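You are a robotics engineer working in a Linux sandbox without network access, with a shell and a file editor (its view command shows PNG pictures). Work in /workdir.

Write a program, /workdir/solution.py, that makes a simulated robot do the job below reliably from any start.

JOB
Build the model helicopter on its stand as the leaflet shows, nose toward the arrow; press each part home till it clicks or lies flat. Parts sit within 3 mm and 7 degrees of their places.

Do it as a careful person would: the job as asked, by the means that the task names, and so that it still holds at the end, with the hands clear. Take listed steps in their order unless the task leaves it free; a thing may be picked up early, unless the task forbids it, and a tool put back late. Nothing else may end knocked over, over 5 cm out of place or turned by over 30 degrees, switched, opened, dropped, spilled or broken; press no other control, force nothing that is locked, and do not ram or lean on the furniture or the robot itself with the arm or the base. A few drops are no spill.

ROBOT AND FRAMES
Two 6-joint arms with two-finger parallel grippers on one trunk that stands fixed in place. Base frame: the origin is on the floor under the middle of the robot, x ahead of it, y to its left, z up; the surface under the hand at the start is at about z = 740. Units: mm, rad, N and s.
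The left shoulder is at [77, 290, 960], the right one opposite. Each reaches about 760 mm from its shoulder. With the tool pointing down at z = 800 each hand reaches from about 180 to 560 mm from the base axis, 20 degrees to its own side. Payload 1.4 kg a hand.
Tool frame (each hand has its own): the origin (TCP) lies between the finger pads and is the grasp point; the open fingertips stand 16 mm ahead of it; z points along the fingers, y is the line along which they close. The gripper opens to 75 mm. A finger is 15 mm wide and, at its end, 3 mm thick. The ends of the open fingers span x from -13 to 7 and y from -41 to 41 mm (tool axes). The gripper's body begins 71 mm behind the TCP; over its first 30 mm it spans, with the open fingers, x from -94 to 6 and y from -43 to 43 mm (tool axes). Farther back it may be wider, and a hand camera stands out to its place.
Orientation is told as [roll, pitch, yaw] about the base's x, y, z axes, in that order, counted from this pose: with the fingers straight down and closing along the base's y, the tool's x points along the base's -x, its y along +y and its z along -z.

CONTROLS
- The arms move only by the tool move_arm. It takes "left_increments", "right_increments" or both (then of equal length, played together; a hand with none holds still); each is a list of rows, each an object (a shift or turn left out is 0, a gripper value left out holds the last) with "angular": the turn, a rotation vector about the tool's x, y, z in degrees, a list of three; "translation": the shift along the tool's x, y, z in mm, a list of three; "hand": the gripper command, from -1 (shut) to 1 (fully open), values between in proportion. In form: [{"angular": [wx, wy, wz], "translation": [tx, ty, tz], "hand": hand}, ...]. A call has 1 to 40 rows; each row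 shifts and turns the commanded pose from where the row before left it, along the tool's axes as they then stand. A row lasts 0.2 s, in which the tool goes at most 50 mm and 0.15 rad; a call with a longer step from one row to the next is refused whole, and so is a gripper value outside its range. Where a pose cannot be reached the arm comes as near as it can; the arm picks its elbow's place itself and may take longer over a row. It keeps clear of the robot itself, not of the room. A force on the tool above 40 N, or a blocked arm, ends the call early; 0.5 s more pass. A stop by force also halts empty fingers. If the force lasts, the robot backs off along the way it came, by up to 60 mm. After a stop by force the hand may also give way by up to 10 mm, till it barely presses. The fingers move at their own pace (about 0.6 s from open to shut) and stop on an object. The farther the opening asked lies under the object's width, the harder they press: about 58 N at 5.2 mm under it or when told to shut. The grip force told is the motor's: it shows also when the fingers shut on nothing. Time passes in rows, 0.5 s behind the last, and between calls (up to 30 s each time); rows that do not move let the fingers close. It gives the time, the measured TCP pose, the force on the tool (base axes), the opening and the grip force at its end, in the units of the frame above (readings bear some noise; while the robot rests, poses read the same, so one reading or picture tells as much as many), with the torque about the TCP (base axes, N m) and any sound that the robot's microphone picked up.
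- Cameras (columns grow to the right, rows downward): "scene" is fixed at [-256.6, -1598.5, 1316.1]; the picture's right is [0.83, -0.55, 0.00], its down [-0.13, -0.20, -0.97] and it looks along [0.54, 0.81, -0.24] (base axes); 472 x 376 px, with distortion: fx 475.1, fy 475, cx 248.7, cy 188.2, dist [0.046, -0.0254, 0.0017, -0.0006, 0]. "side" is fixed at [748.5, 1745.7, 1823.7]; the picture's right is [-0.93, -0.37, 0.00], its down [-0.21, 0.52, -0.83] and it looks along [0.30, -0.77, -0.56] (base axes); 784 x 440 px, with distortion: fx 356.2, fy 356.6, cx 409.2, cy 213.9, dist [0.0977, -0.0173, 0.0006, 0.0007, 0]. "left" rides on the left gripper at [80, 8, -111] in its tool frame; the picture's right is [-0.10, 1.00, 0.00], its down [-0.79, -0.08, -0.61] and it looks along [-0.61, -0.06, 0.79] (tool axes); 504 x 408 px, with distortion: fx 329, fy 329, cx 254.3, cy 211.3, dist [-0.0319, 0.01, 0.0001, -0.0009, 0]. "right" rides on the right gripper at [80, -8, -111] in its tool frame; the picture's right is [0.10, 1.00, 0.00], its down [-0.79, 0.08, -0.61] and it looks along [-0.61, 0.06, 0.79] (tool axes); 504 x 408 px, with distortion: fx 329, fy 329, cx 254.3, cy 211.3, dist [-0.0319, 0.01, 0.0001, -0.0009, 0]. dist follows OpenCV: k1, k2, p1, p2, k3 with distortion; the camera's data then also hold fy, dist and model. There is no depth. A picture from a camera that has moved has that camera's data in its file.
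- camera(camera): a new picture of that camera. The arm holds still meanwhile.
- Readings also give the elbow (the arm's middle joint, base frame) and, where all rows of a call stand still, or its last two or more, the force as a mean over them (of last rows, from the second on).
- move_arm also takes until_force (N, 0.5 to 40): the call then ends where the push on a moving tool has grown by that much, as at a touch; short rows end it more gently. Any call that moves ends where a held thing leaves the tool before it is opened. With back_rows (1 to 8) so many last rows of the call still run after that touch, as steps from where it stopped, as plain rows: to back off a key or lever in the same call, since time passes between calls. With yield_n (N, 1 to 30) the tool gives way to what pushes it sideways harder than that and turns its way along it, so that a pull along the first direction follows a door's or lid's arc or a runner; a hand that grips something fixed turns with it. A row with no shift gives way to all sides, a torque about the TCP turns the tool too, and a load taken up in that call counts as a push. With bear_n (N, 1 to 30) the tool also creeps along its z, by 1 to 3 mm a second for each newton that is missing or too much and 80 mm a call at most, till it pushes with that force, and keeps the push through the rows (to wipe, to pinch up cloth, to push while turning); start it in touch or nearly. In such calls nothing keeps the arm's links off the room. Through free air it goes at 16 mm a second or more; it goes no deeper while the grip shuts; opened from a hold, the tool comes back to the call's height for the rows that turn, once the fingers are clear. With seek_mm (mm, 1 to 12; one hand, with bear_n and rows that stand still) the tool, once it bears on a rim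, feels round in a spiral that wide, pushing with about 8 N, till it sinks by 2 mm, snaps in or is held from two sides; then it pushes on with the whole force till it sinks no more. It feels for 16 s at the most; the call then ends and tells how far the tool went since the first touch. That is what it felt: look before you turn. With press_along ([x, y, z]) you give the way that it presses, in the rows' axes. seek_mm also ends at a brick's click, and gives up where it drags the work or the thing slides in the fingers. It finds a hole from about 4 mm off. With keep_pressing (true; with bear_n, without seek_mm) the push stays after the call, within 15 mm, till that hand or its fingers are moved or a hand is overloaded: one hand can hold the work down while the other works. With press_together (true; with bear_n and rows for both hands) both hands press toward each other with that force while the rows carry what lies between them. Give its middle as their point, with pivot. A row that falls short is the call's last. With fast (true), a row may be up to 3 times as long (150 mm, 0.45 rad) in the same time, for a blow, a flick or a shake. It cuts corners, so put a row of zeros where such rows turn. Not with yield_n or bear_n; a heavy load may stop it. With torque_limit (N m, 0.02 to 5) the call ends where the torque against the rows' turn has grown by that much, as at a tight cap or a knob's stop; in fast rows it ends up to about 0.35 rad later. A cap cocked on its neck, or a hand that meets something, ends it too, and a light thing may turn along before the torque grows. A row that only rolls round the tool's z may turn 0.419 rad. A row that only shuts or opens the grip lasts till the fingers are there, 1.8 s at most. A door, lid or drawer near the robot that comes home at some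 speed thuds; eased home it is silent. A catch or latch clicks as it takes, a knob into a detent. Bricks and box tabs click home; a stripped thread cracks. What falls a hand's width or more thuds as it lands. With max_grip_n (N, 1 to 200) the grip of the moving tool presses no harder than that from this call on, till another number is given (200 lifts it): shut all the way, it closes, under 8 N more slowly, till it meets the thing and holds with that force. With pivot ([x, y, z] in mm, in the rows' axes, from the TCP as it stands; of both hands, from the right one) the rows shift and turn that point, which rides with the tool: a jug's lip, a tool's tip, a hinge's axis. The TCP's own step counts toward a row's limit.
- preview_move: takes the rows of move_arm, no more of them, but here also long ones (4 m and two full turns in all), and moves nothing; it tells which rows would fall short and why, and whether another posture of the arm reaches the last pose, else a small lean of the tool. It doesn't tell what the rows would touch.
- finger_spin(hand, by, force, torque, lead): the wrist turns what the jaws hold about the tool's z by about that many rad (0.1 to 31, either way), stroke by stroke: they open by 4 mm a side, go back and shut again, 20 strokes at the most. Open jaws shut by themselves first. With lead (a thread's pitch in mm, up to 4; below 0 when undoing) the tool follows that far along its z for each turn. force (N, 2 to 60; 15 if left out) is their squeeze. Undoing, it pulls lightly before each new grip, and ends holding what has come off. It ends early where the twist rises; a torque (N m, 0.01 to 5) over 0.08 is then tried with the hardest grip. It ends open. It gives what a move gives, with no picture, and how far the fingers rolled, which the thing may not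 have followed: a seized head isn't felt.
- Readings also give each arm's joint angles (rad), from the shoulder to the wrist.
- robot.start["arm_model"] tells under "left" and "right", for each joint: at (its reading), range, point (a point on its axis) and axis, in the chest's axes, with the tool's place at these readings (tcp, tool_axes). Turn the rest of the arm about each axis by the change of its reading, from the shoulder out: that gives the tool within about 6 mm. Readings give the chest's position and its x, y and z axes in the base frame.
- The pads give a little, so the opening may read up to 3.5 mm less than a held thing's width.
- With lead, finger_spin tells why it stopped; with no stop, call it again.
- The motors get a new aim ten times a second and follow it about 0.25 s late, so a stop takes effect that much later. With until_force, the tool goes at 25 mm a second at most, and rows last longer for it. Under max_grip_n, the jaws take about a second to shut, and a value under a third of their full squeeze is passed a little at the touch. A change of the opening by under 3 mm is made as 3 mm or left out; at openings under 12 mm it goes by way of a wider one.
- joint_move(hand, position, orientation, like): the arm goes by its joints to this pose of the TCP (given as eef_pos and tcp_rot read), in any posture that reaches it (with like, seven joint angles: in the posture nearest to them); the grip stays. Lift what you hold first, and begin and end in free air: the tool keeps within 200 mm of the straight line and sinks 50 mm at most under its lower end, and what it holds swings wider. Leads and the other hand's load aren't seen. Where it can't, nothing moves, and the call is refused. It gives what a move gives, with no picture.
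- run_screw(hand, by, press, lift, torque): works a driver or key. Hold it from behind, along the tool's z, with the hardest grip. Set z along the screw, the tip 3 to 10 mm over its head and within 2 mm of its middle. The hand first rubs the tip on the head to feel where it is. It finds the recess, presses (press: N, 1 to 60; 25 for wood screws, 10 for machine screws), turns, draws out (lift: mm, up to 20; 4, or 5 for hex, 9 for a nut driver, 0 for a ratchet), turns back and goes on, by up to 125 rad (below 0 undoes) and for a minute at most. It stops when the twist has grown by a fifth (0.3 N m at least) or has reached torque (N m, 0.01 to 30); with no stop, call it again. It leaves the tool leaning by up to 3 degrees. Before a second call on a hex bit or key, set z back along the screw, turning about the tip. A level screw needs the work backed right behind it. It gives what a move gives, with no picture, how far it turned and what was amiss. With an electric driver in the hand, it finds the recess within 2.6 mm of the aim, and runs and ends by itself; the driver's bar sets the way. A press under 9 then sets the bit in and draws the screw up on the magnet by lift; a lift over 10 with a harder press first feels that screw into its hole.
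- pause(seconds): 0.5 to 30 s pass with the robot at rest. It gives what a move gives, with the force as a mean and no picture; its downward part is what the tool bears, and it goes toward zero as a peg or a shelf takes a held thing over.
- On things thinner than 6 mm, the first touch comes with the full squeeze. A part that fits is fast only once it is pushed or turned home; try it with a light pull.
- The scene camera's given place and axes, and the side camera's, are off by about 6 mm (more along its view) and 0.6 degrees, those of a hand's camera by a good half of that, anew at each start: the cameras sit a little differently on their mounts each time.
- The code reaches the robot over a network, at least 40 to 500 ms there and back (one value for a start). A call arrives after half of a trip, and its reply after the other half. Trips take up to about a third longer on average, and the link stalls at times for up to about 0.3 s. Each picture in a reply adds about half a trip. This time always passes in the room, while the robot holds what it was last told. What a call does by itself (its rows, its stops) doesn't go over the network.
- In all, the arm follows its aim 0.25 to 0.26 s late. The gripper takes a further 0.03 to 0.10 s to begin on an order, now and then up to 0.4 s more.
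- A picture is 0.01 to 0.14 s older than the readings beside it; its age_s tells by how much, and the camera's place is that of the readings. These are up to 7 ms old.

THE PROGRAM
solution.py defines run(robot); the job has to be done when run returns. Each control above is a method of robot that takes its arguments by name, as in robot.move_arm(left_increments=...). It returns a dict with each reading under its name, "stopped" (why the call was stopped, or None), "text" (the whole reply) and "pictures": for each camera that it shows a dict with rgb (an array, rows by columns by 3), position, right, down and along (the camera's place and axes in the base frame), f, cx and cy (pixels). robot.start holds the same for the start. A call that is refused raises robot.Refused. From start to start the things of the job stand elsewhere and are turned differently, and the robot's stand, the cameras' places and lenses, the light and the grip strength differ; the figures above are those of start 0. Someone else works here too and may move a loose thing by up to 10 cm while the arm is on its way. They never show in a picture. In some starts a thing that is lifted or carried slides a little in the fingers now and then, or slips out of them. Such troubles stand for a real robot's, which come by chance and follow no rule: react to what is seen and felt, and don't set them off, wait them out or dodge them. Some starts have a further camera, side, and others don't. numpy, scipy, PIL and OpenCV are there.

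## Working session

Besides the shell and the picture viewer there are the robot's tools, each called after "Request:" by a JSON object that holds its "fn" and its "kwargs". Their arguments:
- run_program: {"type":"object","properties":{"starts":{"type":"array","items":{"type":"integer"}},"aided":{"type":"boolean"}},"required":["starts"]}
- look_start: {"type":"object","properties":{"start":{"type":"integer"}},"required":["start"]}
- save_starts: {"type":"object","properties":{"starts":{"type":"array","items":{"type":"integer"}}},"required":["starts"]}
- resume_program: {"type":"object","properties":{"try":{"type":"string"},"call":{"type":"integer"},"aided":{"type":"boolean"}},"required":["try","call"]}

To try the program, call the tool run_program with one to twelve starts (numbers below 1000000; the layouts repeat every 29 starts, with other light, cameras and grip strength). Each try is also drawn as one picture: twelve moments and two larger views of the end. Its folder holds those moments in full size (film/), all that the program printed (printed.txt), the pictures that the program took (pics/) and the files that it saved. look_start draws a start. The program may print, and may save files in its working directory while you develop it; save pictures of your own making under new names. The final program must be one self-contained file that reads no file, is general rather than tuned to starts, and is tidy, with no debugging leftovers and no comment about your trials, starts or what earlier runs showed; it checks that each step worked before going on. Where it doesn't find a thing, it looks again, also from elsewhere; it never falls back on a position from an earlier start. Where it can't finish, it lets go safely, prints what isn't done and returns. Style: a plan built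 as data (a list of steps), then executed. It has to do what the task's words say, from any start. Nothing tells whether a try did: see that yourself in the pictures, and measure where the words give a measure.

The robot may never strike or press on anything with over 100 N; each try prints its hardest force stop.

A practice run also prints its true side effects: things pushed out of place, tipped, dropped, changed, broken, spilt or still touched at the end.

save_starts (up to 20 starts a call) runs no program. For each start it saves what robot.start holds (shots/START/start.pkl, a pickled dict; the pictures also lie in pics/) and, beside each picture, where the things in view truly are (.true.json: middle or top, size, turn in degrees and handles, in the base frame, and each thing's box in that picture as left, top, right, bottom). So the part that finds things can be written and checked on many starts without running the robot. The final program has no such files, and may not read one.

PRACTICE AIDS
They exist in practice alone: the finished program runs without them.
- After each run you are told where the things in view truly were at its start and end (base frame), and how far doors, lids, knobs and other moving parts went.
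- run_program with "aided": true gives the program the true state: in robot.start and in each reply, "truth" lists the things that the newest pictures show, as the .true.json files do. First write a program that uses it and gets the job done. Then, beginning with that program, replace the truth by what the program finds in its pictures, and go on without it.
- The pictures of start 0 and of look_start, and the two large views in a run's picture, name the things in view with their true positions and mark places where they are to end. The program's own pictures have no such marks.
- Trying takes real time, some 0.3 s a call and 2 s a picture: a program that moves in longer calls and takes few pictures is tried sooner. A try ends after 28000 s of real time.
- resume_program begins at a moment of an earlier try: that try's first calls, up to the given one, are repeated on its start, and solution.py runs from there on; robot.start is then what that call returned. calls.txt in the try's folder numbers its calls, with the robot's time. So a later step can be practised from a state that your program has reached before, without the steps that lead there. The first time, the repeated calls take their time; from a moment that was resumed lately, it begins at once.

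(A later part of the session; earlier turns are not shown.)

```bash
cd /workdir && cat src/a_geometry.py src/b_arm.py src/c_parts.py
```

```text
from copy import copy
from functools import cache
from itertools import product

import cv2
import numpy as np
from scipy import ndimage
from scipy.spatial import ConvexHull
from scipy.spatial.transform import Rotation

import pickle, time  # DEV
np.set_printoptions(precision=1, suppress=True, linewidth=220)  # DEV
EVENTS, CLOCK, QUIET = [], [0.0], [False]  # DEV
def log(*a):  # DEV
    if not QUIET[0]: print("%5.0f" % CLOCK[0], *[round(float(x), 2) if isinstance(x, (float, np.floating)) else x for x in a], flush=True)  # DEV
def record(tag, picture, kind=None, *a):  # DEV
    EVENTS.append((tag, getattr(picture, "number", None), kind and kind.name, [(x.T, x.quality, x.seen, x.guess) if hasattr(x, "quality") else x for x in a]))  # DEV
# ---------------------------------------------------------------- geometry (mm, rad)

TABLE = 740.0
UP = np.array([0.0, 0.0, 1.0])
DEG = np.pi / 180


def rx(a):
    c, s = np.cos(a), np.sin(a)
    return np.array([[1, 0, 0], [0, c, -s], [0, s, c]])


def ry(a):
    c, s = np.cos(a), np.sin(a)
    return np.array([[c, 0, s], [0, 1, 0], [-s, 0, c]])


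def rz(a):
    c, s = np.cos(a), np.sin(a)
    return np.array([[c, -s, 0], [s, c, 0], [0, 0, 1]])


def pose(R=None, p=(0, 0, 0)):
    T = np.eye(4)
    if R is not None:
        T[:3, :3] = R
    T[:3, 3] = p
    return T


def shift(x, y, z):
    return pose(p=(x, y, z))


def lifted(T, height):
    return shift(0, 0, height) @ T


def inv(T):
    return pose(T[:3, :3].T, -T[:3, :3].T @ T[:3, 3])


def move(T, points):
    return np.asarray(points, float) @ T[:3, :3].T + T[:3, 3]


def norm(v):
    return np.linalg.norm(v, axis=-1)


def unit(v):
    return np.asarray(v, float) / np.maximum(norm(v)[..., None], 1e-12)


def ramp(x, low, high):
    return np.clip((x - low) / (high - low), 0, 1)


def twist(x):
    """Pose from a rotation vector x[:3] and a shift x[3:]."""
    return pose(cv2.Rodrigues(np.array(x[:3], float))[0], x[3:])


def untwist(T):
    return np.r_[Rotation.from_matrix(T[:3, :3]).as_rotvec(), T[:3, 3]]


def adjoint(T):
    """Carries a small twist from the frame T into the frame that T is given in."""
    A = np.zeros((6, 6))
    A[:3, :3] = A[3:, 3:] = T[:3, :3]
    A[3:, :3] = np.cross(T[:3, 3], T[:3, :3].T).T
    return A


def carry(T, cov):
    return adjoint(T) @ cov @ adjoint(T).T


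def spread(turn, travel):
    """Covariance of a twist from its deviations in degrees and mm, each one number or three."""
    return np.diag(np.r_[np.ones(3) * turn * DEG, np.ones(3) * travel] ** 2)


def box(x0, x1, y0, y1, z0, z1):
    return np.array([[x, y, z] for x in (x0, x1) for y in (y0, y1) for z in (z0, z1)], float)


def drum(r, z0, z1, x=0.0, sides=24):
    a = np.arange(sides) * 2 * np.pi / sides
    r *= 1.5 - 0.5 * np.cos(np.pi / sides)
    return np.array([[x + r * np.cos(b), r * np.sin(b), z] for b in a for z in (z0, z1)])


def rod(a, b, r):
    w = unit(np.subtract(b, a))
    u = unit(np.cross(w, UP))
    return a + drum(r, 0, norm(np.subtract(b, a)), sides=12) @ np.array([u, np.cross(w, u), w])


def plate(corners, thickness):
    return np.vstack([np.add(corners, 0.5 * s * np.array(thickness)) for s in (-1, 1)])


class Shape:
    """A rigid thing made of convex solids, each given as its corners and its colour."""

    def __init__(self, solids, step=1.5):
        self.pieces = list(solids)
        self.vertices = np.vstack([corners for corners, _ in self.pieces])
        self.solids, self.views, edges, first = [], {}, [], 0
        for corners, _ in self.pieces:
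            hull = ConvexHull(corners)
            planes = hull.equations[np.unique(hull.equations.round(4), axis=0, return_index=True)[1]]
            middle = (corners.min(0) + corners.max(0)) / 2
            self.solids.append((planes, middle, norm(corners - middle).max()))
            for f, (triangle, neighbours) in enumerate(zip(hull.simplices + first, hull.neighbors)):
                for k, g in enumerate(neighbours):
                    n, m = hull.equations[f, :3], hull.equations[g, :3]
                    if g > f and n @ m < 0.9999:
                        edges.append((triangle[k - 1], triangle[k - 2], n, m))
            first += len(corners)
        a, b, n, m = (np.array(column) for column in zip(*edges))
        along = self.vertices[b] - self.vertices[a]
        count = np.maximum(1, np.round(norm(along) / step)).astype(int)
        e = np.repeat(np.arange(len(a)), count)
        share = np.concatenate([(np.arange(c) + 0.5) / c for c in count])[:, None]
        self.ends, self.share = (a[e], b[e]), share  # DEV
        self.point = self.vertices[a[e]] + share * along[e]
        self.tangent, self.length = unit(along[e]), (norm(along) / count)[e]
        self.faces, self.sharp = (n[e], m[e]), (n * m).sum(1)[e] < 0.75
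        self.middle = (self.vertices.min(0) + self.vertices.max(0)) / 2
        self.radius = norm(self.vertices - self.middle).max()
        probes = np.vstack([self.vertices, self.point])
        self.probes = probes[np.unique(np.round(probes / 2.5), axis=0, return_index=True)[1]]

    def hit(self, eye, rays, grow=0.0):
        """Where eye + t * ray first enters the shape: t (inf for a miss) and the solid's number."""
        best, which, way = np.full(len(rays), np.inf), np.full(len(rays), -1), unit(rays)
        for index, (planes, middle, radius) in enumerate(self.solids):
            to = middle - eye
            near = np.flatnonzero(to @ to - (way @ to) ** 2 < (radius + 2 * abs(grow)) ** 2)
            if len(near):
                rate = rays[near] @ planes[:, :3].T
                t = (grow - planes[:, 3] - planes[:, :3] @ eye) / np.where(np.abs(rate) < 1e-9, 1e-9, rate)
                enter, leave = np.where(rate < 0, t, -np.inf).max(1), np.where(rate >= 0, t, np.inf).min(1)
                good = (enter < leave) & (enter > 0) & (enter < best[near])
                best[near[good]], which[near[good]] = enter[good], index
        return best, which

    def clearance(self, points, limit=20.0):
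        """How far the nearest of these points lies outside the shape (below 0: inside), up to a limit."""
        points = points[norm(points - self.middle) < self.radius + limit]
        for planes, middle, radius in self.solids if len(points) else ():
            near = points[norm(points - middle) < radius + limit]
            if len(near):
                limit = min(limit, (near @ planes[:, :3].T + planes[:, 3]).max(1).min())
        return limit

    def gap(self, other, T, limit):
        """The gap to another shape that has the pose T in this one's frame, up to a limit."""
        if norm(move(T, other.middle) - self.middle) > self.radius + other.radius + limit:
            return limit
        limit = self.clearance(move(T, other.probes), limit)
        return other.clearance(move(inv(T), self.probes), limit) if limit > 0 else limit

    def looks(self, direction):
        """Sample points that show from this direction, with their colours and weights; None is the surround."""
        key = tuple(np.round(2.6 * unit(direction)))
        if key not in self.views:
            w = unit(key)
            u = unit(np.cross(w, [0.6, 0.7, 0.4]))
            axes = np.array([u, np.cross(w, u)])
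            flat = (self.vertices - self.middle) @ axes.T
            pitch = max(0.8, np.sqrt(np.ptp(flat, axis=0).prod()) / 70)
            grid = np.stack(np.meshgrid(*(np.arange(c.min() - 8, c.max() + 8, pitch) for c in flat.T)), -1)
            eye = self.middle + 2000 * w
            rays = self.middle + grid.reshape(-1, 2) @ axes - eye
            t, which = self.hit(eye, rays)
            gap, nearest = ndimage.distance_transform_edt(which.reshape(grid.shape[:2]) < 0, return_indices=True)
            points = eye + t.reshape(gap.shape)[tuple(nearest)].reshape(-1, 1) * rays
            colours = np.array([colour for _, colour in self.pieces] + [None])[which]
            groups = {c: np.flatnonzero(colours == c) for c in dict.fromkeys(colours) if c}
            weights = {c: np.sqrt(len(k)) for c, k in groups.items()}
            counts = {c: int(np.ceil(90 * weights[c] / sum(weights.values()))) for c in groups}
            groups[None], counts[None] = np.flatnonzero(np.abs(gap.ravel() * pitch - 5) < 2), 50
            dice = np.random.default_rng(0)
            k = np.concatenate([dice.choice(groups[c], counts[c], len(groups[c]) < counts[c]) for c in groups])
            self.views[key] = points[k], colours[k]
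        return self.views[key]
from a_geometry import *
# ---------------------------------------------------------------- the arms

SIDE = {"left": 1.0, "right": -1.0}
FINGERS_DOWN = np.diag([-1.0, 1.0, -1.0])
JOINT_LOW = np.array([-2.58, -1.53, 0.35, -1.53, 0.1, -2.05])
JOINT_HIGH = np.array([3.01, 2.05, 3.05, 1.53, 3.0, 2.05])
UPPER_ARM, FOREARM, WRIST, WRIST_TO_TCP = 264.0, np.array([245.0, 0, 60.0]), 74.0, np.array([44.0, 0, 166.3])
CAMERA_MOUNT = {"left": twist([-0.4959, -0.5483, 1.603, 80.1, 8.2, -110.8]),
                "right": twist([-0.5327, -0.4844, 1.4168, 80.4, -7.9, -112.2])}


def shoulder(side):
    return np.array([60.0, 300.0 * SIDE[side], 960.0])


def chain(side, q):
    """The tool's pose, and a point on each joint's axis with that axis."""
    s = SIDE[side]
    A = rz(-s * q[0])
    B = A @ ry(q[1] + q[2] + q[3] - np.pi)
    C = B @ rx(s * (q[4] - np.pi / 2))
    R = C @ rz(s * q[5]) @ FINGERS_DOWN
    links = [shoulder(side), 20 * A[:, 0], UPPER_ARM * A @ ry(q[1])[:, 2], A @ ry(q[1] + q[2] - np.pi / 2) @ FOREARM,
             -WRIST * B[:, 2], np.zeros(3)]
    points = np.cumsum(links, axis=0)
    axes = np.array([-s * UP, A[:, 1], A[:, 1], A[:, 1], s * B[:, 0], s * C[:, 2]])
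    return pose(R, points[-1] + R @ WRIST_TO_TCP), points, axes


def forward(side, q):
    return chain(side, q)[0]


def backward(side, T):
    """Joint angles for tool poses (any number at once), and how far each set is inside its limits."""
    s, R = SIDE[side], T[..., :3, :3]
    x, y, z = np.moveaxis(T[..., :3, 3] - R @ WRIST_TO_TCP - shoulder(side), -1, 0)
    a = np.arctan2(y, x)
    M = R @ FINGERS_DOWN
    ahead, aside = (np.cos(a)[..., None] * M[..., 0, :] + np.sin(a)[..., None] * M[..., 1, :],
                    np.cos(a)[..., None] * M[..., 1, :] - np.sin(a)[..., None] * M[..., 0, :])
    b = np.arctan2(ahead[..., 2], M[..., 2, 2])
    r, z, fore = np.hypot(x, y) - 20 + WRIST * np.sin(b), z + WRIST * np.cos(b), norm(FOREARM)
    k = (r * r + z * z - UPPER_ARM ** 2 - fore ** 2) / (2 * UPPER_ARM * fore)
    bend = np.arccos(np.clip(k, -1, 1))
    q2 = np.arctan2(r, z) - np.arctan2(fore * np.sin(bend), UPPER_ARM + fore * np.cos(bend))
    q3 = bend + np.arctan2(FOREARM[2], FOREARM[0])
    q = np.stack([-s * a, q2, q3, b + np.pi - q2 - q3, np.pi / 2 - s * np.arcsin(np.clip(aside[..., 2], -1, 1)),
                  s * np.arctan2(aside[..., 0], aside[..., 1])], -1)
    return q, np.minimum(np.minimum(q - JOINT_LOW, JOINT_HIGH - q).min(-1), 2 * (0.97 - k))


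def weight_on_joints(q):
    """The arm's own weight on each joint, in proportion."""
    _, upper, fore, hand, lean, _ = np.moveaxis(q, -1, 0)
    hand = upper + fore + hand - np.pi
    fore = np.cos(upper + fore - np.pi / 2 - 0.24) - 0.3 * np.sin(hand)
    return np.stack([0 * fore, np.sin(upper) + 0.6 * fore, fore, -np.sin(hand), -np.cos(hand) * np.cos(lean), 0 * fore], -1)
from b_arm import *
# ---------------------------------------------------------------- the gripper and the kit

FINGER = [[(5.3, 0, 16), (5.3, 2.8, 16), (-5.6, 0, 16), (-5.6, 2.2, 16), (5.4, 7.6, -11.1), (5.4, 1, -11.1),
           (-18, 0, 2.2), (-44.8, 0, -40)],
          [(5.4, 7.6, -11.1), (5.4, 1, -11.1), (5.5, 22.8, -48), (5.5, 4, -48), (-42.8, 0.5, -40)]]
FINGER_BASE = box(-62, 6, 0, 23, -72, -46)
HOUSING = [box(-94, 6, -45, 45, -175, -71),
           np.array([(x, y, z) for x, z in ((62, -123), (96, -97), (111, -116), (77, -143)) for y in (-30, 30)], float),
           box(-80, 77, -25, 25, -150, -123), box(-85, -3, -40, 40, -270, -175)]


def both_fingers(solids, opening):
    return [(np.add(corners, (0, opening / 2, 0)) * (1, side, 1), "dark") for corners in solids for side in (-1, 1)]


@cache
def fingers(opening):
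    return Shape(both_fingers(FINGER, opening))


@cache
def gripper(opening):
    return Shape(both_fingers(FINGER + [FINGER_BASE], opening) + [(corners, "dark") for corners in HOUSING], 4.0)


def placed(x, y, turn, rest):
    return pose(rz(turn), (x, y, 0)) @ rest


class Kind:
    """A kind of thing: its shape (z up as built, nose toward -x), the ways it can lie and the ways to grip it.

    folds: how many turns about z leave it the same. lies: its rotations at rest, the usual ones first.
    pinches: (middle, width, frames whose y is the closing line, cost, whether it can be fitted from that grip).
    """

    def __init__(self, name, solids, folds=1, pinches=(), lies=(np.eye(3),), usual=1):
        self.name, self.shape, self.folds = name, Shape(solids), folds
        self.turns = np.array([pose(rz(2 * np.pi * i / folds)) for i in range(folds)])
        self.rests = [(pose(R, (0, 0, TABLE - (self.shape.vertices @ R[2]).min())),
                       2 * np.pi * (1 if R[2, 2] < 0.99 else (folds < ROUND) / folds)) for R in lies]
        self.usual_rests = self.rests[:usual]
        self.grips = [(pose(A, middle) @ pose(ry(lean) @ FINGERS_DOWN) @ shift(0, 0, -depth), width,
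                       cost + 0.12 * (depth - 5), fits)
                      for middle, width, frames, cost, fits in pinches for A in frames for depth in (5, 8.5, 12)
                      for lean in np.arange(-150, 151, 5) * DEG]

    def nearest(self, T, other):
        """Of the poses that look the same as T, the one that is turned most like the other."""
        turn = inv(T) @ other
        angle = np.arctan2(turn[1, 0] - turn[0, 1], turn[0, 0] + turn[1, 1])
        pitch = 2 * np.pi / self.folds
        return T @ pose(rz(angle if self.folds == ROUND else pitch * np.round(angle / pitch)))

    def offset(self, T, other):
        """The turn and the shift, in the frame of T, that bring a thing to the other pose."""
        return untwist(inv(T) @ self.nearest(other, T))

    def alike(self, T, other):
        offset = self.offset(T, other)
        return norm(offset[:3]) < 0.3 and norm(offset[3:]) < 9


def headings(*degrees):
    return [rz(a * DEG) for a in degrees]


def stand_solids():
    solids = [(box(-68.2, -46.1, 2.9, 9.3, 10, 12), "gold"),
              (plate([(-68.2, 15, 11), (-68.2, -2.7, 11), (-85.9, 6.1, 11)], (0, 0, 2)), "gold"),
              (box(-89.7, 89.7, -51.7, 51.7, 2.7, 11.95), "slate"), (box(-70, 70, -32, 32, 0, 2.7), "dark")]
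    for y in (-34, 34):
        for s in (-1, 1):
            solids += [(box(-15.7, 15.7, y + 4.15 * s, y + 7.5 * s, 11.95, 19), "dark"),
                       (box(57.1 * s, 61.8 * s, y - 5.7, y + 5.7, 11.95, 17.1), "dark")]
    return solids


def gear_solids():
    solids = [box(-37.9, 37.9, -14.8, 14.8, 19, 27.7)]
    for s in (-1, 1):
        solids += [rod((-55, 34 * s, 3), (55, 34 * s, 3), 2.85), drum(2.8, 27.7, 33.2, 28 * s)]
        for x in (-30, 30):
            solids += [rod((x, 34 * s, 3), (x, 27.4 * s, 17), 2.1), rod((x, 27.4 * s, 17), (x, 14 * s, 22.4), 2.1)]
    return [(corners, "light") for corners in solids]


def frame_solids():
    solids = [(corners, "dark") for corners in (box(-94.8, -41.2, -20, 20, 7.9, 12.6), box(-107, -41.2, -23.3, 23.3, 0, 7.9),
                                                box(-41.2, 107, -16, 16, 0, 7.9), box(-91.6, -44.3, -12.9, 12.9, 7.9, 12.65))]
    for x, outer, inner, top in ((-24, 12.7, 9.7, 16.2), (34, 12.7, 9.7, 16.2), (5, 6.9, 3.2, 35.6)):
        solids += [(drum(outer, 7.9, top, x), "light"), (drum(inner, 7.9, top + 0.05, x), "dark")]
    for x, half, top in ((65.1, 14.4, 12.5), (93.7, 11.4, 15.5)):
        solids += [(box(x - 11.45, x + 11.45, -half, half, 7.9, top), "light"),
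                   (box(x - 8.5, x + 8.5, 3 - half, half - 3, 7.9, top + 0.05), "dark")]
    return solids


def tail_solids():
    fins = [plate([(88.2, 0, 23.6), (x, 0, z), (x + 9.5, 0, z), (108, 0, 23.6)], (0, 1.4, 0)) for x, z in ((107, 49.9), (100.4, 0))]
    wing = plate([(x, y, 27.6) for x, y in ((62.3, 0), (76.2, 20), (83.3, 20), (83.3, -20), (76.2, -20))], (0, 0, 1.4))
    return [(box(-8, 8, -7.5, 7.5, 0, 31.4), "dark"), (rod((8, 0, 23.6), (122.2, 0, 23.6), 2.67), "light")] + [
        (corners, "red") for corners in fins + [wing]]


def canopy_solids():
    ribs = np.array([(-46.5, 3.1, 3.8), (-39, 10.9, 13.5), (-26, 18.5, 23.8), (-9, 23.3, 33.5), (8, 23.3, 40.3),
                     (25, 23.3, 43.2), (46.5, 23.3, 43.2)])

    def skin(stations, start, count, proud):
        c, s = np.cos(np.linspace(start, np.pi - start, count)), np.abs(np.sin(np.linspace(start, np.pi - start, count)))
        return np.vstack([np.c_[np.full(count, x), (np.interp(x, *ribs.T[:2]) + proud) * np.sign(c) * np.abs(c) ** 0.64,
                                (np.interp(x, *ribs.T[::2]) + proud) * s ** 0.64] for x in stations])

    return [(skin(ribs[:, 0], 0, 15, 0), "red"), (skin((-19.4, -9, 8, 21.6), 0.63, 11, 0.3), "dark")]


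def rotor_solids(colour, pitch):
    outline = [(x, side * half + sweep, 10.7 + pitch * side * half)
               for x, half, sweep in ((7.5, 3.5, 0), (35, 10.7, 0), (134, 6.7, 6.3)) for side in (-1, 1)]
    return [(drum(8.8, 0, 13.6), colour), (drum(3, 1, 13.65), "dark")] + [
        (plate(np.array(outline) * (s, s, 1), (0, 0, 1.4)), colour) for s in (-1, 1)]


def flybar_solids():
    return [(drum(7.7, 0, 17.4), "light")] + [
        solid for s in (-1, 1) for solid in ((rod((7 * s, 0, 13), (58.2 * s, 0, 13), 0.9), "light"),
                                             (rod((58.2 * s, 0, 13), (72 * s, 0, 13), 3.3), "dark"))]


def sleeve(colour, radius, height):
    return [(drum(radius, 0, height), colour), (drum(3.2, 1, height + 0.05), "dark")]


ROUND = 24
ACROSS, EITHER_WAY = headings(0), headings(0, 180)
HUB_GRIPS = [(headings(a, -a) if a else ACROSS, (a / 35) ** 2) for a in (0, 15, 30, 45)]
ROTOR_GRIPS = [((0, 0, 9.5), 17.6, frames, cost, True) for frames, cost in HUB_GRIPS] + [
    ((x, (x - 35) / 15.7, 11), 21.4 - (x - 40) / 12.4, EITHER_WAY, 1.5 + x / 50, False) for x in (55, 90)]
STAND = Kind("stand", stand_solids())
BLOCK = Kind("shaft block", [(box(-24.8, 24.8, -19.8, 19.8, 0, 29.7), "brown"), (drum(3.6, 1, 29.75), "dark")], 2)
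GEAR = Kind("landing gear", gear_solids(), 2, [((x, 0, 24), 29.6, ACROSS, abs(x) / 20, True) for x in (-12, 0, 12)])
FRAME = Kind("frame", frame_solids(), 1, [((-3, 0, 6.5), 32, EITHER_WAY, 0, True),
                                          ((5, 0, 30), 13.8, headings(*range(0, 360, 30)), 1.5, True)])
MOTOR = Kind("motor", [(drum(9.05, 3.1, 25.8), "light"), (drum(9.0, 0, 3.1), "dark"), (drum(3.6, 25.8, 35), "gold")], ROUND,
             [((0, 0, z), 18, ACROSS, abs(z - 16) / 12, True) for z in (15, 18, 21)], (ry(90 * DEG), np.eye(3)), 2)
RECEIVER = Kind("receiver", [(box(-7.75, 7.75, -10.75, 10.75, 0, 17.7), "green"), (box(-4.2, 4.2, -5.2, 5.2, 10, 17.75), "dark")], 2,
                [((0, 0, 14), 21.5, ACROSS, 0, True), ((0, 0, 14), 15.5, headings(90), 0, True)])
BATTERY = Kind("battery", [(box(-22.5, 22.5, -11.5, 11.5, 0, 17.5), "blue")], 2,
               [((0, 0, 14), 23, ACROSS, 0, True), ((0, 0, 14), 45, headings(90), 0.7, True)])
SHAFT = Kind("main shaft", [(drum(23.1, 24.2, 28.6), "light"), (drum(2.7, 0, 107), "light"), (drum(6.7, 28.6, 40), "light")], ROUND,
             [((0, 0, 38), 13.4, ACROSS, 0, True)] + [((0, 0, z), 5.4, ACROSS, z / 80, True) for z in (50, 65, 85)], (ry(105 * DEG),))
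TAIL = Kind("tail boom", tail_solids(), 1, [((0, 0, 24), 15, EITHER_WAY, 0, True)] + [
    ((x, 0, 23.6), 5.3, [rx(a * DEG) @ A for a in (-55, -45, -35, 0, 35, 45, 55) for A in EITHER_WAY], 1, False) for x in (28, 44)],
    (np.eye(3), ry(-8.3 * DEG) @ rx(90 * DEG), ry(-8.3 * DEG) @ rx(-90 * DEG)), 3)
CANOPY = Kind("canopy", canopy_solids(), 1, [((x, 0, 17), 46.4, EITHER_WAY, abs(x - 12) / 20, True) for x in (6, 20)])
SWASHPLATE = Kind("swashplate", sleeve("blue", 12.4, 11.8), ROUND, [((0, 0, 9), 24.8, ACROSS, 0, True)])
LOWER_ROTOR = Kind("lower rotor", rotor_solids("dark", 0.12), 2, ROTOR_GRIPS)
SPACER = Kind("spacer", sleeve("gold", 7.4, 17.5), ROUND, [((0, 0, 13), 14.8, ACROSS, 0, True)])
UPPER_ROTOR = Kind("upper rotor", rotor_solids("red", -0.12), 2, ROTOR_GRIPS)
FLYBAR = Kind("flybar", flybar_solids(), 2, [((0, 0, 13), 15.3, frames, cost, True) for frames, cost in HUB_GRIPS])
IN_BLOCK = shift(0, 0, 5.8)
BLOCK_WITH_SHAFT = Kind("shaft in its block", BLOCK.shape.pieces + [(move(IN_BLOCK, c), colour) for c, colour in SHAFT.shape.pieces], 2)


class Step:
    """A part, the part it goes on, its seat there, and how far above the seat the two first meet."""

    def __init__(self, kind, host, seat, entry, turn=0):
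        self.kind, self.host, self.seat, self.entry = kind, host, pose(rz(turn * DEG), seat), entry


PLAN = [
    Step(GEAR, STAND, (0, 0, 12), 7),
    Step(FRAME, GEAR, (-5, 0, 28), 6),
    Step(MOTOR, FRAME, (-24, 0, 8), 8.5),
    Step(MOTOR, FRAME, (34, 0, 8), 8.5),
    Step(RECEIVER, FRAME, (65.1, 0, 8), 6),
    Step(BATTERY, FRAME, (-68, 0, 8), 6),
    Step(SHAFT, FRAME, (5, 0, 12), 24),
    Step(CANOPY, FRAME, (-87.5, 0, 8), 18),
    Step(TAIL, FRAME, (93.7, 0, 8), 8),
    Step(SWASHPLATE, SHAFT, (0, 0, 40), 67),
    Step(LOWER_ROTOR, SHAFT, (0, 0, 52), 55, turn=61),
    Step(SPACER, SHAFT, (0, 0, 66), 41),
    Step(UPPER_ROTOR, SHAFT, (0, 0, 84), 23, turn=-28),
    Step(FLYBAR, SHAFT, (0, 0, 98), 9),
]
```

```bash
cd /workdir && cat src/d_vision.py src/e_calibration.py src/f_world.py
```

```text
from c_parts import *
# ---------------------------------------------------------------- pictures

COLOURS = [None, "dark", "light", "slate", "red", "blue", "green", "gold", "brown"]


def sample(image, uv):
    uv = uv.astype(np.float32)
    return cv2.remap(image, uv[..., 0], uv[..., 1], cv2.INTER_LINEAR, borderMode=cv2.BORDER_REPLICATE)


def table_colour(images):
    """The commonest colour in the half of these pictures that the fingers leave free."""
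    logs = np.log(np.vstack([image[:len(image) // 2:3, ::3].reshape(-1, 3) for image in images]) + 8.0)
    tint = logs - logs[:, 1:2]
    near = np.ones(len(logs), bool)
    for width in (0.25, 0.12, 0.06):
        near = norm(tint - np.median(tint[near], axis=0)) < width
    return np.median(tint[near], axis=0) + np.median(logs[near, 1])


class Picture:
    """A hand camera's picture, freed of distortion, with the joint angles at which it was taken."""

    def __init__(self, data, side, opening, table, held=None):
        K = np.array([[data["f"], 0, data["cx"]], [0, data.get("fy", data["f"]), data["cy"]], [0, 0, 1]])
        self.f, self.c, self.size = np.diag(K)[:2], K[:2, 2], np.array(data["rgb"].shape[1::-1])
        maps = cv2.initUndistortRectifyMap(K, np.array(data.get("dist", [0] * 5), float), None, K,
                                           tuple(self.size), cv2.CV_32FC1)
        rgb = cv2.remap(data["rgb"].astype(np.float32), *maps, cv2.INTER_CUBIC, borderMode=cv2.BORDER_REPLICATE)
        self.rgb = cv2.GaussianBlur(np.clip(rgb, 0, 255), (0, 0), 0.6)
        axes = Rotation.from_matrix(np.array([data["right"], data["down"], data["along"]]).T).as_matrix()
        self.q = backward(side, pose(axes, data["position"]) @ inv(CAMERA_MOUNT[side]))[0]
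        self.side, self.opening, self.table, self.held, self.maps = side, opening, table, held, None

    def project(self, points):
        return points[..., :2] / np.maximum(points[..., 2:], 1.0) * self.f + self.c

    def rays(self, uv):
        return np.c_[(np.asarray(uv, float) - self.c) / self.f, np.ones(len(uv))]

    def inside(self, uv, border=3):
        return ((uv > border) & (uv < self.size - 1 - border)).all(-1)

    def colour_maps(self):
        """For each of COLOURS, how well each pixel fits it; the first is the bare table."""
        if self.maps is None:
            logs = np.log(self.rgb + 8) - self.table
            a, b, light = logs[..., 0] - logs[..., 1], logs[..., 2] - logs[..., 1], logs.mean(-1)
            cool, plain = 0.87 * b - 0.5 * a, ramp(np.abs(0.87 * a + 0.5 * b), 0.18, 0.1)
            self.maps = np.array([
                ramp(np.hypot(a, b / 1.4), 0.09, 0.045) * ramp(light, -0.95, -0.6),
                ramp(light, -0.4, -0.65) * plain * ramp(cool, 0.55, 0.42),
                ramp(light, -0.7, -0.35) * plain * ramp(cool, 0.04, 0.12) * ramp(cool, 0.42, 0.34),
                ramp(light, -1.0, -0.7) * plain * ramp(cool, 0.28, 0.35) * ramp(cool, 0.62, 0.52),
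                ramp(a, 0.12, 0.3) * ramp(b, -0.15, -0.03),
                ramp(cool, 0.42, 0.55),
                ramp(a, -0.08, -0.2) * ramp(b, 0.1, 0.0),
                ramp(b, -0.1, -0.28) * ramp(a, -0.25, -0.15),
                ramp(a, 0.04, 0.09) * ramp(a, 0.33, 0.25) * ramp(b, 0.04, -0.02) * ramp(b, -0.4, -0.28)], np.float32)
        return self.maps

    def covered(self, shapes, margin):
        """The pixels behind these (shape, pose in the camera's frame) pairs."""
        mask = np.zeros(self.size[::-1], np.uint8)
        for shape, T in shapes:
            for corners, _ in shape.pieces:
                points = move(T, corners)
                if points[:, 2].min() > 5:
                    cv2.fillConvexPoly(mask, cv2.convexHull(self.project(points).round().astype(np.int32)), 1)
        return cv2.dilate(mask, np.ones((2 * margin + 1,) * 2, np.uint8)) > 0


def visible_edges(picture, shape, T, others=(), outline_only=False):
    """The edge samples of a shape at pose T (camera frame) that the picture should show."""
    eye = inv(T)[:3, 3]
    back = eye - shape.point
    a, b = ((back * face).sum(1) > 0 for face in shape.faces)
    k = np.flatnonzero((a != b) | (shape.sharp & a & b & (not outline_only)))
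    X = move(T, shape.point[k])
    keep = (X[:, 2] > 30) & picture.inside(picture.project(X))
    k, X = k[keep], X[keep]
    keep = shape.hit(eye, -back[k], -0.15)[0] > (99 if outline_only else 0.999)
    for other, place, grow in others:
        keep &= other.hit(inv(place)[:3, 3], X @ place[:3, :3], grow)[0] > 0.999
    return k[keep]


def edge_profiles(picture, shape, T, k, reach):
    """Contrast across each edge sample, how a twist of the shape moves the sample, and its weight."""
    X = move(T, shape.point[k])
    uv = picture.project(X)
    along = picture.project(X + shape.tangent[k] @ T[:3, :3].T) - uv
    t = unit(along)
    n = t[:, ::-1] * [1, -1]
    steps = np.arange(-reach - 1, reach + 1.01, 0.5)
    places = uv[:, None] + steps[:, None] * n[:, None]
    shades = sum(sample(picture.rgb, places + a * t[:, None]) for a in (-1, 0, 1)) / 3
    slope = norm(shades[:, 2:] - shades[:, :-2])
    contrast = slope / ((shades[:, 2:] + shades[:, :-2]).mean(2) / 2 + 25)
    a = n * picture.f / X[:, 2:]
    g = np.c_[a, -(a * X[:, :2]).sum(1) / X[:, 2]] @ T[:3, :3]
    weight = np.minimum(norm(along) * shape.length[k] / 3, 1)
    return steps[1:-1], slope, contrast, np.c_[np.cross(shape.point[k], g), g], weight


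def nearest_edges(steps, slope, contrast, reach):
    """Offset and strength of the likeliest edge in each profile."""
    peak = (slope[:, 1:-1] >= slope[:, 2:]) & (slope[:, 1:-1] > slope[:, :-2])
    strength = peak * contrast[:, 1:-1]
    j = (strength / (strength + 0.15) * np.exp(-(steps[1:-1] / reach) ** 2)).argmax(1)
    i = np.arange(len(j))
    a, b, c = slope[i, j], slope[i, j + 1], slope[i, j + 2]
    offset = steps[j + 1] + np.clip(0.25 * (a - c) / np.minimum(a - 2 * b + c, -1e-6), -0.5, 0.5)
    return offset, strength[i, j] ** 2 / (strength[i, j] ** 2 + 0.08 ** 2)


def fuse(A, cov_a, B, cov_b):
    """The pose and covariance from two independent estimates."""
    gain = cov_a @ np.linalg.inv(cov_a + cov_b)
    return A @ twist(gain @ untwist(inv(A) @ B)), cov_a - gain @ cov_a


class Fit:
    """The pose (camera frame) at which a shape's edges lie best on a picture's, near a guess with a covariance."""

    def __init__(self, picture, shape, guess, cov, others=(), outline_only=False):
        self.T, self.cov, self.quality, self.seen = guess, cov, 0.0, 0.0
        self.guess = guess  # DEV
        prior = np.linalg.inv(cov)
        for reach in (None, 3.0, 2.0, 1.5, 1.5):
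            if reach != 1.5:
                k = visible_edges(picture, shape, self.T, others, outline_only)
            if len(k) < 8:
                return
            if reach is None:
                self.T = guess @ twist(self.search(picture, shape, k[::1 + len(k) // 500], cov))
                continue
            steps, slope, contrast, J, weight = edge_profiles(picture, shape, self.T, k, reach)
            offset, strength = nearest_edges(steps, slope, contrast, reach)
            away, step = untwist(inv(guess) @ self.T), np.zeros(6)
            for _ in range(3):
                w = weight * strength / (1 + ((offset - J @ step) / (0.35 * reach)) ** 2)
                info, pull = J.T @ (J * w[:, None]), J.T @ (w * offset)
                step = np.linalg.solve(info + prior, pull - prior @ away)
            self.T = self.T @ twist(step)
        self.seen = weight.sum()
        self.quality = (weight * strength * (np.abs(offset - J @ step) < 1)).sum() / self.seen
        self.settle(shape.point[k], info, pull - info @ step, guess)

    def settle(self, points, info, pull, guess):
        """Weighs the fit against the guess; an outline that is slightly too wide makes a thing seem nearer."""
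        X, eye = move(self.T, points), inv(self.T)[:3, 3] - points.mean(0)
        size = norm(unit(X) - unit(X.mean(0))).mean() * norm(eye)
        depth = np.r_[0, 0, 0, eye] * (0.003 + 0.0005 * norm(eye) / size)
        self.own_cov = np.linalg.inv(info + np.linalg.inv(spread(20, 50)))
        self.own = self.T @ twist(self.own_cov @ pull)
        self.own_cov = self.own_cov + np.outer(depth, depth) + spread(6 / size, 0.08)
        self.T, self.cov = fuse(guess, self.cov, self.own, self.own_cov)

    def search(self, picture, shape, k, cov):
        """Tries twists drawn from the covariance, ever closer round the best of them."""
        J = edge_profiles(picture, shape, self.T, k, 0)[3]
        reach = np.clip(np.ceil(3 * np.percentile(np.sqrt(((J @ cov) * J).sum(1)), 90)), 2, 40)
        steps, _, contrast, J, weight = edge_profiles(picture, shape, self.T, k, reach)
        strength = contrast / (contrast + 0.12)
        strength -= ndimage.uniform_filter1d(strength, 17, axis=1)
        root, dice, best = np.linalg.cholesky(cov), np.random.default_rng(0), np.zeros((1, 6))
        for width, keep in ((1.0, 24), (0.4, 12), (0.16, 6), (0.07, 1)):
            blurred = ndimage.gaussian_filter1d(strength, max(0.3 * width * reach, 0.5), axis=1)
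            tries = np.vstack([best, np.repeat(best, 900 // len(best), 0) + width * dice.normal(size=(900 // len(best) * len(best), 6))])
            index = np.clip(np.round(2 * (tries @ root.T @ J.T - steps[0])), 0, len(steps) - 1).astype(int)
            score = blurred[np.arange(len(k)), index] @ weight
            best = tries[np.argsort(0.004 * abs(score.max()) * (tries ** 2).sum(1) - score)[:keep]]
        return root @ best[0]


class Finder:
    """Finds things that lie on the table in one picture, by their colours."""

    def __init__(self, picture, camera, hidden):
        self.picture, self.camera, self.view = picture, camera, inv(camera)
        self.scale = picture.f[0] / (1.15 * (camera[2, 3] - TABLE))
        self.maps = picture.colour_maps() * ~hidden
        self.known = np.pad(~hidden[2:-2, 2:-2], 2)
        wide = np.ones((2 * int(round(2.5 * self.scale)) + 1,) * 2, np.uint8)
        self.rough = np.array([self.maps[0]] + [cv2.dilate(m, wide) for m in self.maps[1:]])

    def scores(self, shape, rest, turn, spots, maps):
        """How well the shape, resting so and turned so, fits the picture at each of these spots."""
        T = placed(*spots.mean(0), turn, rest)
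        points, colours = shape.looks(move(inv(T), self.camera[:3, 3]) - shape.middle)
        X = move(self.view @ placed(0, 0, turn, rest), points) + (spots @ self.view[:3, :2].T)[:, None]
        u, v = np.moveaxis(np.clip(self.picture.project(X) + 0.5, 0, self.picture.size - 1).astype(int), -1, 0)
        layer = np.array([COLOURS.index(c) for c in colours])
        match, known, own = maps[layer, v, u], self.known[v, u], layer > 0
        inner, outer = ((match * known)[:, k].sum(1) / (known[:, k].sum(1) + 1e-6) for k in (own, ~own))
        return inner * np.sqrt(outer) * ramp(known.mean(1), 0.3, 0.75) * (0.8 + 0.2 * known.mean(1))

    def shown(self, shape, T):
        """The share of a shape at pose T that the picture shows."""
        X = move(self.view @ T, shape.probes)
        u, v = np.clip(self.picture.project(X) + 0.5, 0, self.picture.size - 1).astype(int).T
        share = (self.known[v, u] & (X[:, 2] > 30)).mean()
        return share * ramp(share, 0.3, 0.8)

    def agreement(self, shape, T):
        around = np.array(list(product((0, -1.5, 1.5), repeat=2)))
        return self.scores(shape, shift(-T[0, 3], -T[1, 3], 0) @ T, 0, T[:2, 3] + around, self.maps).max()

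    def polish(self, shape, rest, x, y, turn):
        around = np.array([[i, j] for i in (0, -1, 1) for j in (0, -1, 1)])
        for step in (3.0, 2.0, 2.0, 1.0, 1.0):
            turns = turn + np.array([0, -1, 1]) * min(1.5 * step / shape.radius, 0.2)
            centre = np.array([x, y]) + move(placed(0, 0, turn, rest), shape.middle)[:2]
            spots = [centre - move(placed(0, 0, t, rest), shape.middle)[:2] + step * around for t in turns]
            scores = np.array([self.scores(shape, rest, t, s, self.maps) for t, s in zip(turns, spots)])
            i, j = np.unravel_index(scores.argmax(), scores.shape)
            (x, y), turn = spots[i][j], turns[i]
        return scores.max(), placed(x, y, turn, rest)

    def find(self, shape, rests, near=None, within=np.inf):
        """The likeliest (score, pose) pairs; the search starts from the colour of the shape's first solid."""
        key = self.maps[COLOURS.index(shape.pieces[0][1])] > 0.4
        size = int(self.scale * (60 + shape.radius))
        key &= cv2.blur(self.maps[0], (size, size)) > 0.12 * cv2.blur(self.known.astype(np.float32), (size, size))
        v, u = np.nonzero(key)
        cell = max(2, int(4 * self.scale))
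        first = np.unique(v // cell * 1000 + u // cell, return_index=True)[1]
        rays = self.picture.rays(np.c_[u[first], v[first]]) @ self.camera[:3, :3].T
        rays, found = rays[rays[:, 2] < -0.3], []
        for rest, period in rests:
            anchor = move(rest, shape.solids[0][1])
            seeds = self.camera[:2, 3] + rays[:, :2] * (anchor[2] - self.camera[2, 3]) / rays[:, 2:]
            seeds = seeds[(seeds[:, 0] > 120) & (seeds[:, 0] < 850)]
            if near is not None:
                seeds = seeds[norm(seeds - near[:2]) < within + shape.radius]
            patch = np.unique(np.round(seeds / 150), axis=0, return_inverse=True)[1].ravel()
            for group in (seeds[patch == i] for i in range(patch.max(initial=-1) + 1)):
                turns = np.arange(0, max(period, 0.01), min(7 / shape.radius, 0.4))
                spots = [group - (rz(t) @ anchor)[:2] for t in turns]
                scores = np.array([self.scores(shape, rest, t, s, self.rough) for t, s in zip(turns, spots)])
                for _ in range(3):
                    i, j = np.unravel_index(scores.argmax(), scores.shape)
                    if scores[i, j] > 0.4:
                        found.append((scores[i, j], rest, *spots[i][j], turns[i]))
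                    scores[np.ix_(np.cos(turns - turns[i]) > 0.5, norm(group - group[j]) < 15)] = 0
        found.sort(key=lambda f: -f[0])
        return sorted((self.polish(shape, *f[1:]) for f in found[:10]), key=lambda f: -f[0])
from d_vision import *
# ---------------------------------------------------------------- where the hands truly are

# The errors of an arm: six joint offsets, six sags under its weight, twists of its foot and of its camera.
USUAL_ERRORS = np.r_[np.zeros(6), 0, 0.5, 0.3, 0.85, -0.55, np.zeros(13)] * DEG
ERROR_DOUBT = np.r_[np.full(6, 1.8 * DEG), np.full(6, 0.25 * DEG), np.full(3, 0.5 * DEG), 1.5, 1.5, 3,
                    np.full(3, 0.35 * DEG), 2.5, 2.5, 4.5]
PICTURE_DOUBT = spread(0.12, 0.45)


class Landmark:
    """A thing at rest on the table, for as long as it stays where it is."""

    def __init__(self, T):
        self.T, self.column = T, None

    def freedom(self):
        """Its own twists for a turn about the vertical and for shifts along x and y."""
        R = self.T[:3, :3]
        return np.array([np.r_[R[2], 0, 0, 0], np.r_[0, 0, 0, R[0]], np.r_[0, 0, 0, R[1]]]).T


class Calibration:
    """The errors of both arms and their cameras, solved together with the landmarks' places."""

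    def __init__(self):
        self.errors = dict.fromkeys(SIDE, USUAL_ERRORS)
        self.columns = {side: 24 * i + np.arange(24) for i, side in enumerate(SIDE)}
        self.cov, self.landmarks, self.sightings = np.diag(np.tile(ERROR_DOUBT, 2) ** 2), [], []

    def mount(self, side):
        return CAMERA_MOUNT[side] @ twist(self.errors[side][18:])

    def foot(self, side):
        return shift(*shoulder(side)) @ twist(self.errors[side][12:18]) @ shift(*-shoulder(side))

    def slack(self, side, q):
        return self.errors[side][:6] + self.errors[side][6:12] * weight_on_joints(q)

    def tool(self, side, q):
        return self.foot(side) @ forward(side, q + self.slack(side, q))

    def camera(self, picture):
        return self.tool(picture.side, picture.q) @ self.mount(picture.side)

    def reading(self, side, T):
        """The joint readings at which the tool truly has the pose T, and how far they are inside the limits."""
        q, room = backward(side, inv(self.foot(side)) @ T)
        q = q - self.slack(side, q - self.slack(side, q))
        return q, np.minimum(room, np.minimum(q - JOINT_LOW, JOINT_HIGH - q).min(-1))

    def predict(self, side, q, landmark):
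        """The pose in the camera's frame of a landmark (None: the fingers), and its derivatives."""
        J, k = np.zeros((6, len(self.cov))), self.columns[side]
        seen = inv(self.mount(side))
        if landmark:
            T, points, axes = chain(side, q + self.slack(side, q))
            local = inv(self.foot(side)) @ landmark.T
            seen, back = seen @ inv(T) @ local, -adjoint(inv(local))
            joints = back @ np.c_[axes, np.cross(points, axes)].T
            J[:, k[:18]] = np.c_[joints, joints * weight_on_joints(q), back @ adjoint(shift(*shoulder(side)))]
            if landmark.column:
                J[:, landmark.column:landmark.column + 3] = landmark.freedom()
        J[:, k[18:]] = -adjoint(inv(seen))
        return seen, J

    def expect(self, picture, landmark):
        """The pose that this picture should show, with its covariance."""
        seen, J = self.predict(picture.side, picture.q, landmark)
        return seen, J @ self.cov @ J.T + carry(inv(seen), PICTURE_DOUBT) * (1 if landmark else 0.1)

    def add(self, picture, landmark, fit):
        if landmark and not landmark.column:
            landmark.column = len(self.cov)
            self.landmarks.append(landmark)
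            self.cov = np.pad(self.cov, (0, 3))
            self.cov[-3:, -3:] = np.diag([0.1, 5, 5]) ** 2
        cov = fit.own_cov + carry(inv(fit.own), PICTURE_DOUBT) * bool(landmark)
        self.sightings.append((picture.side, picture.q, landmark, inv(fit.own), cov))

    def solve(self, rounds=2):
        """Gauss-Newton steps in which sightings that disagree count less."""
        prior = np.r_[np.tile(ERROR_DOUBT, 2) ** -2, np.full(3 * len(self.landmarks), 1e-4)]
        for _ in range(rounds):
            H, g = np.diag(prior), np.zeros(len(prior))
            g[:48] = prior[:48] * np.concatenate([self.errors[side] - USUAL_ERRORS for side in SIDE])
            for side, q, landmark, back, cov in self.sightings:
                seen, J = self.predict(side, q, landmark)
                miss = untwist(back @ seen)
                trust = np.linalg.solve(cov, J).T / (1 + miss @ np.linalg.solve(cov + J @ self.cov @ J.T, miss) / 15)
                H += trust @ J
                g += trust @ miss
            self.cov = np.linalg.inv(H)
            step = -self.cov @ g
            self.errors = {side: self.errors[side] + step[k] for side, k in self.columns.items()}
            for mark in self.landmarks:
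                mark.T = mark.T @ twist(mark.freedom() @ step[mark.column:mark.column + 3])
from e_calibration import *
# ---------------------------------------------------------------- what is on the table

CELL = 5.0
GRID = np.stack(np.meshgrid(np.arange(100, 950, CELL), np.arange(-800, 800, CELL), indexing="ij"), -1)


def on_grid(field, points):
    cells = np.clip(np.round((points[..., :2] - GRID[0, 0]) / CELL).astype(int), 0, np.array(field.shape) - 1)
    return field[cells[..., 0], cells[..., 1]]


class Thing(Landmark):
    def __init__(self, kind, T, seated=False):
        super().__init__(T)
        self.kind, self.seated, self.later = kind, seated, None


class World:
    """The things in view, the model as far as it is built, and the ground that other things take up."""

    def __init__(self):
        self.cal, self.things, self.built = Calibration(), [], {}
        self.room, self.safe_height = np.full(GRID.shape[:2], 100.0), TABLE + 140

    def seat(self, step):
        return self.built[step.host].T @ step.seat

    def loose(self, kind):
        return [thing for thing in self.things if thing.kind is kind and not thing.seated]

    def build(self, step):
        self.built[step.kind] = Thing(step.kind, self.seat(step), seated=True)
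        self.things.append(self.built[step.kind])

    def after(self, steps, spare=None, keep=False):
        """The world as it will be after these steps, or (keep) with their parts also where they lie now."""
        later = copy(self)
        later.things, later.built = list(self.things), dict(self.built)
        for step in steps:
            for used in [thing for thing in later.loose(step.kind) if thing is not spare and not keep][:1]:
                later.things.remove(used)
            later.build(step)
        return later

    def gap(self, shape, T, limit, ignore=None):
        """The gap between a shape at pose T and the things, up to a limit."""
        for thing in self.things:
            if thing is not ignore and limit > 0:
                limit = thing.kind.shape.gap(shape, inv(thing.T) @ T, limit)
        return limit

    def crowding(self, points):
        """The cost of sets of points for being near the robot's own body, or over ground that is not bare table."""
        inside = np.maximum(0, 12 - on_grid(self.room, points).min(-1))
        body = np.maximum(0, np.minimum(150 - points[..., 0], 1010 - points[..., 2]).max(-1))
        return (inside / 22) ** 2 + (body / 12) ** 2

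    def strain(self, side, *tools):
        """The cost of tool poses for being near the arm's limits, the worst of the sets given."""
        room = self.cal.reading(side, np.array(tools))[1].min(0)
        return np.where(room > 0.02, 2 * ramp(room, 0.3, 0) ** 2, np.inf)

    def free_rests(self, kind, ignore):
        """Poses at which a part could be put down with room round it: some for each rest and turn."""
        taken = self.room <= 0
        for thing in self.things:
            if thing is not ignore:
                cells = np.round((move(thing.T, thing.kind.shape.probes)[:, :2] - GRID[0, 0]) / CELL).astype(np.int32)
                taken |= cv2.fillConvexPoly(np.zeros(taken.shape, np.uint8), cv2.convexHull(cells[:, ::-1].copy()), 1) > 0
        free = ndimage.distance_transform_edt(~taken & (GRID[..., 0] > 200)) * CELL
        spots, rests = GRID[30:85:4, 70:251:4].reshape(-1, 2), []
        for rest, period in kind.usual_rests:
            for turn in np.arange(0, max(period, 0.01), 30 * DEG):
                outline = move(placed(0, 0, turn, rest), kind.shape.probes[::7])[:, :2]
                around = on_grid(free, spots[:, None] + outline).min(1)
                for y in (-260, 0, 260):
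                    score = np.minimum(around, 60) - norm((spots - (380, y)) * (1, 1.5)) / 7 - 1000 * (around < 18)
                    if score.max() > -100:
                        rests.append(placed(*spots[score.argmax()], turn, rest))
        return rests
```

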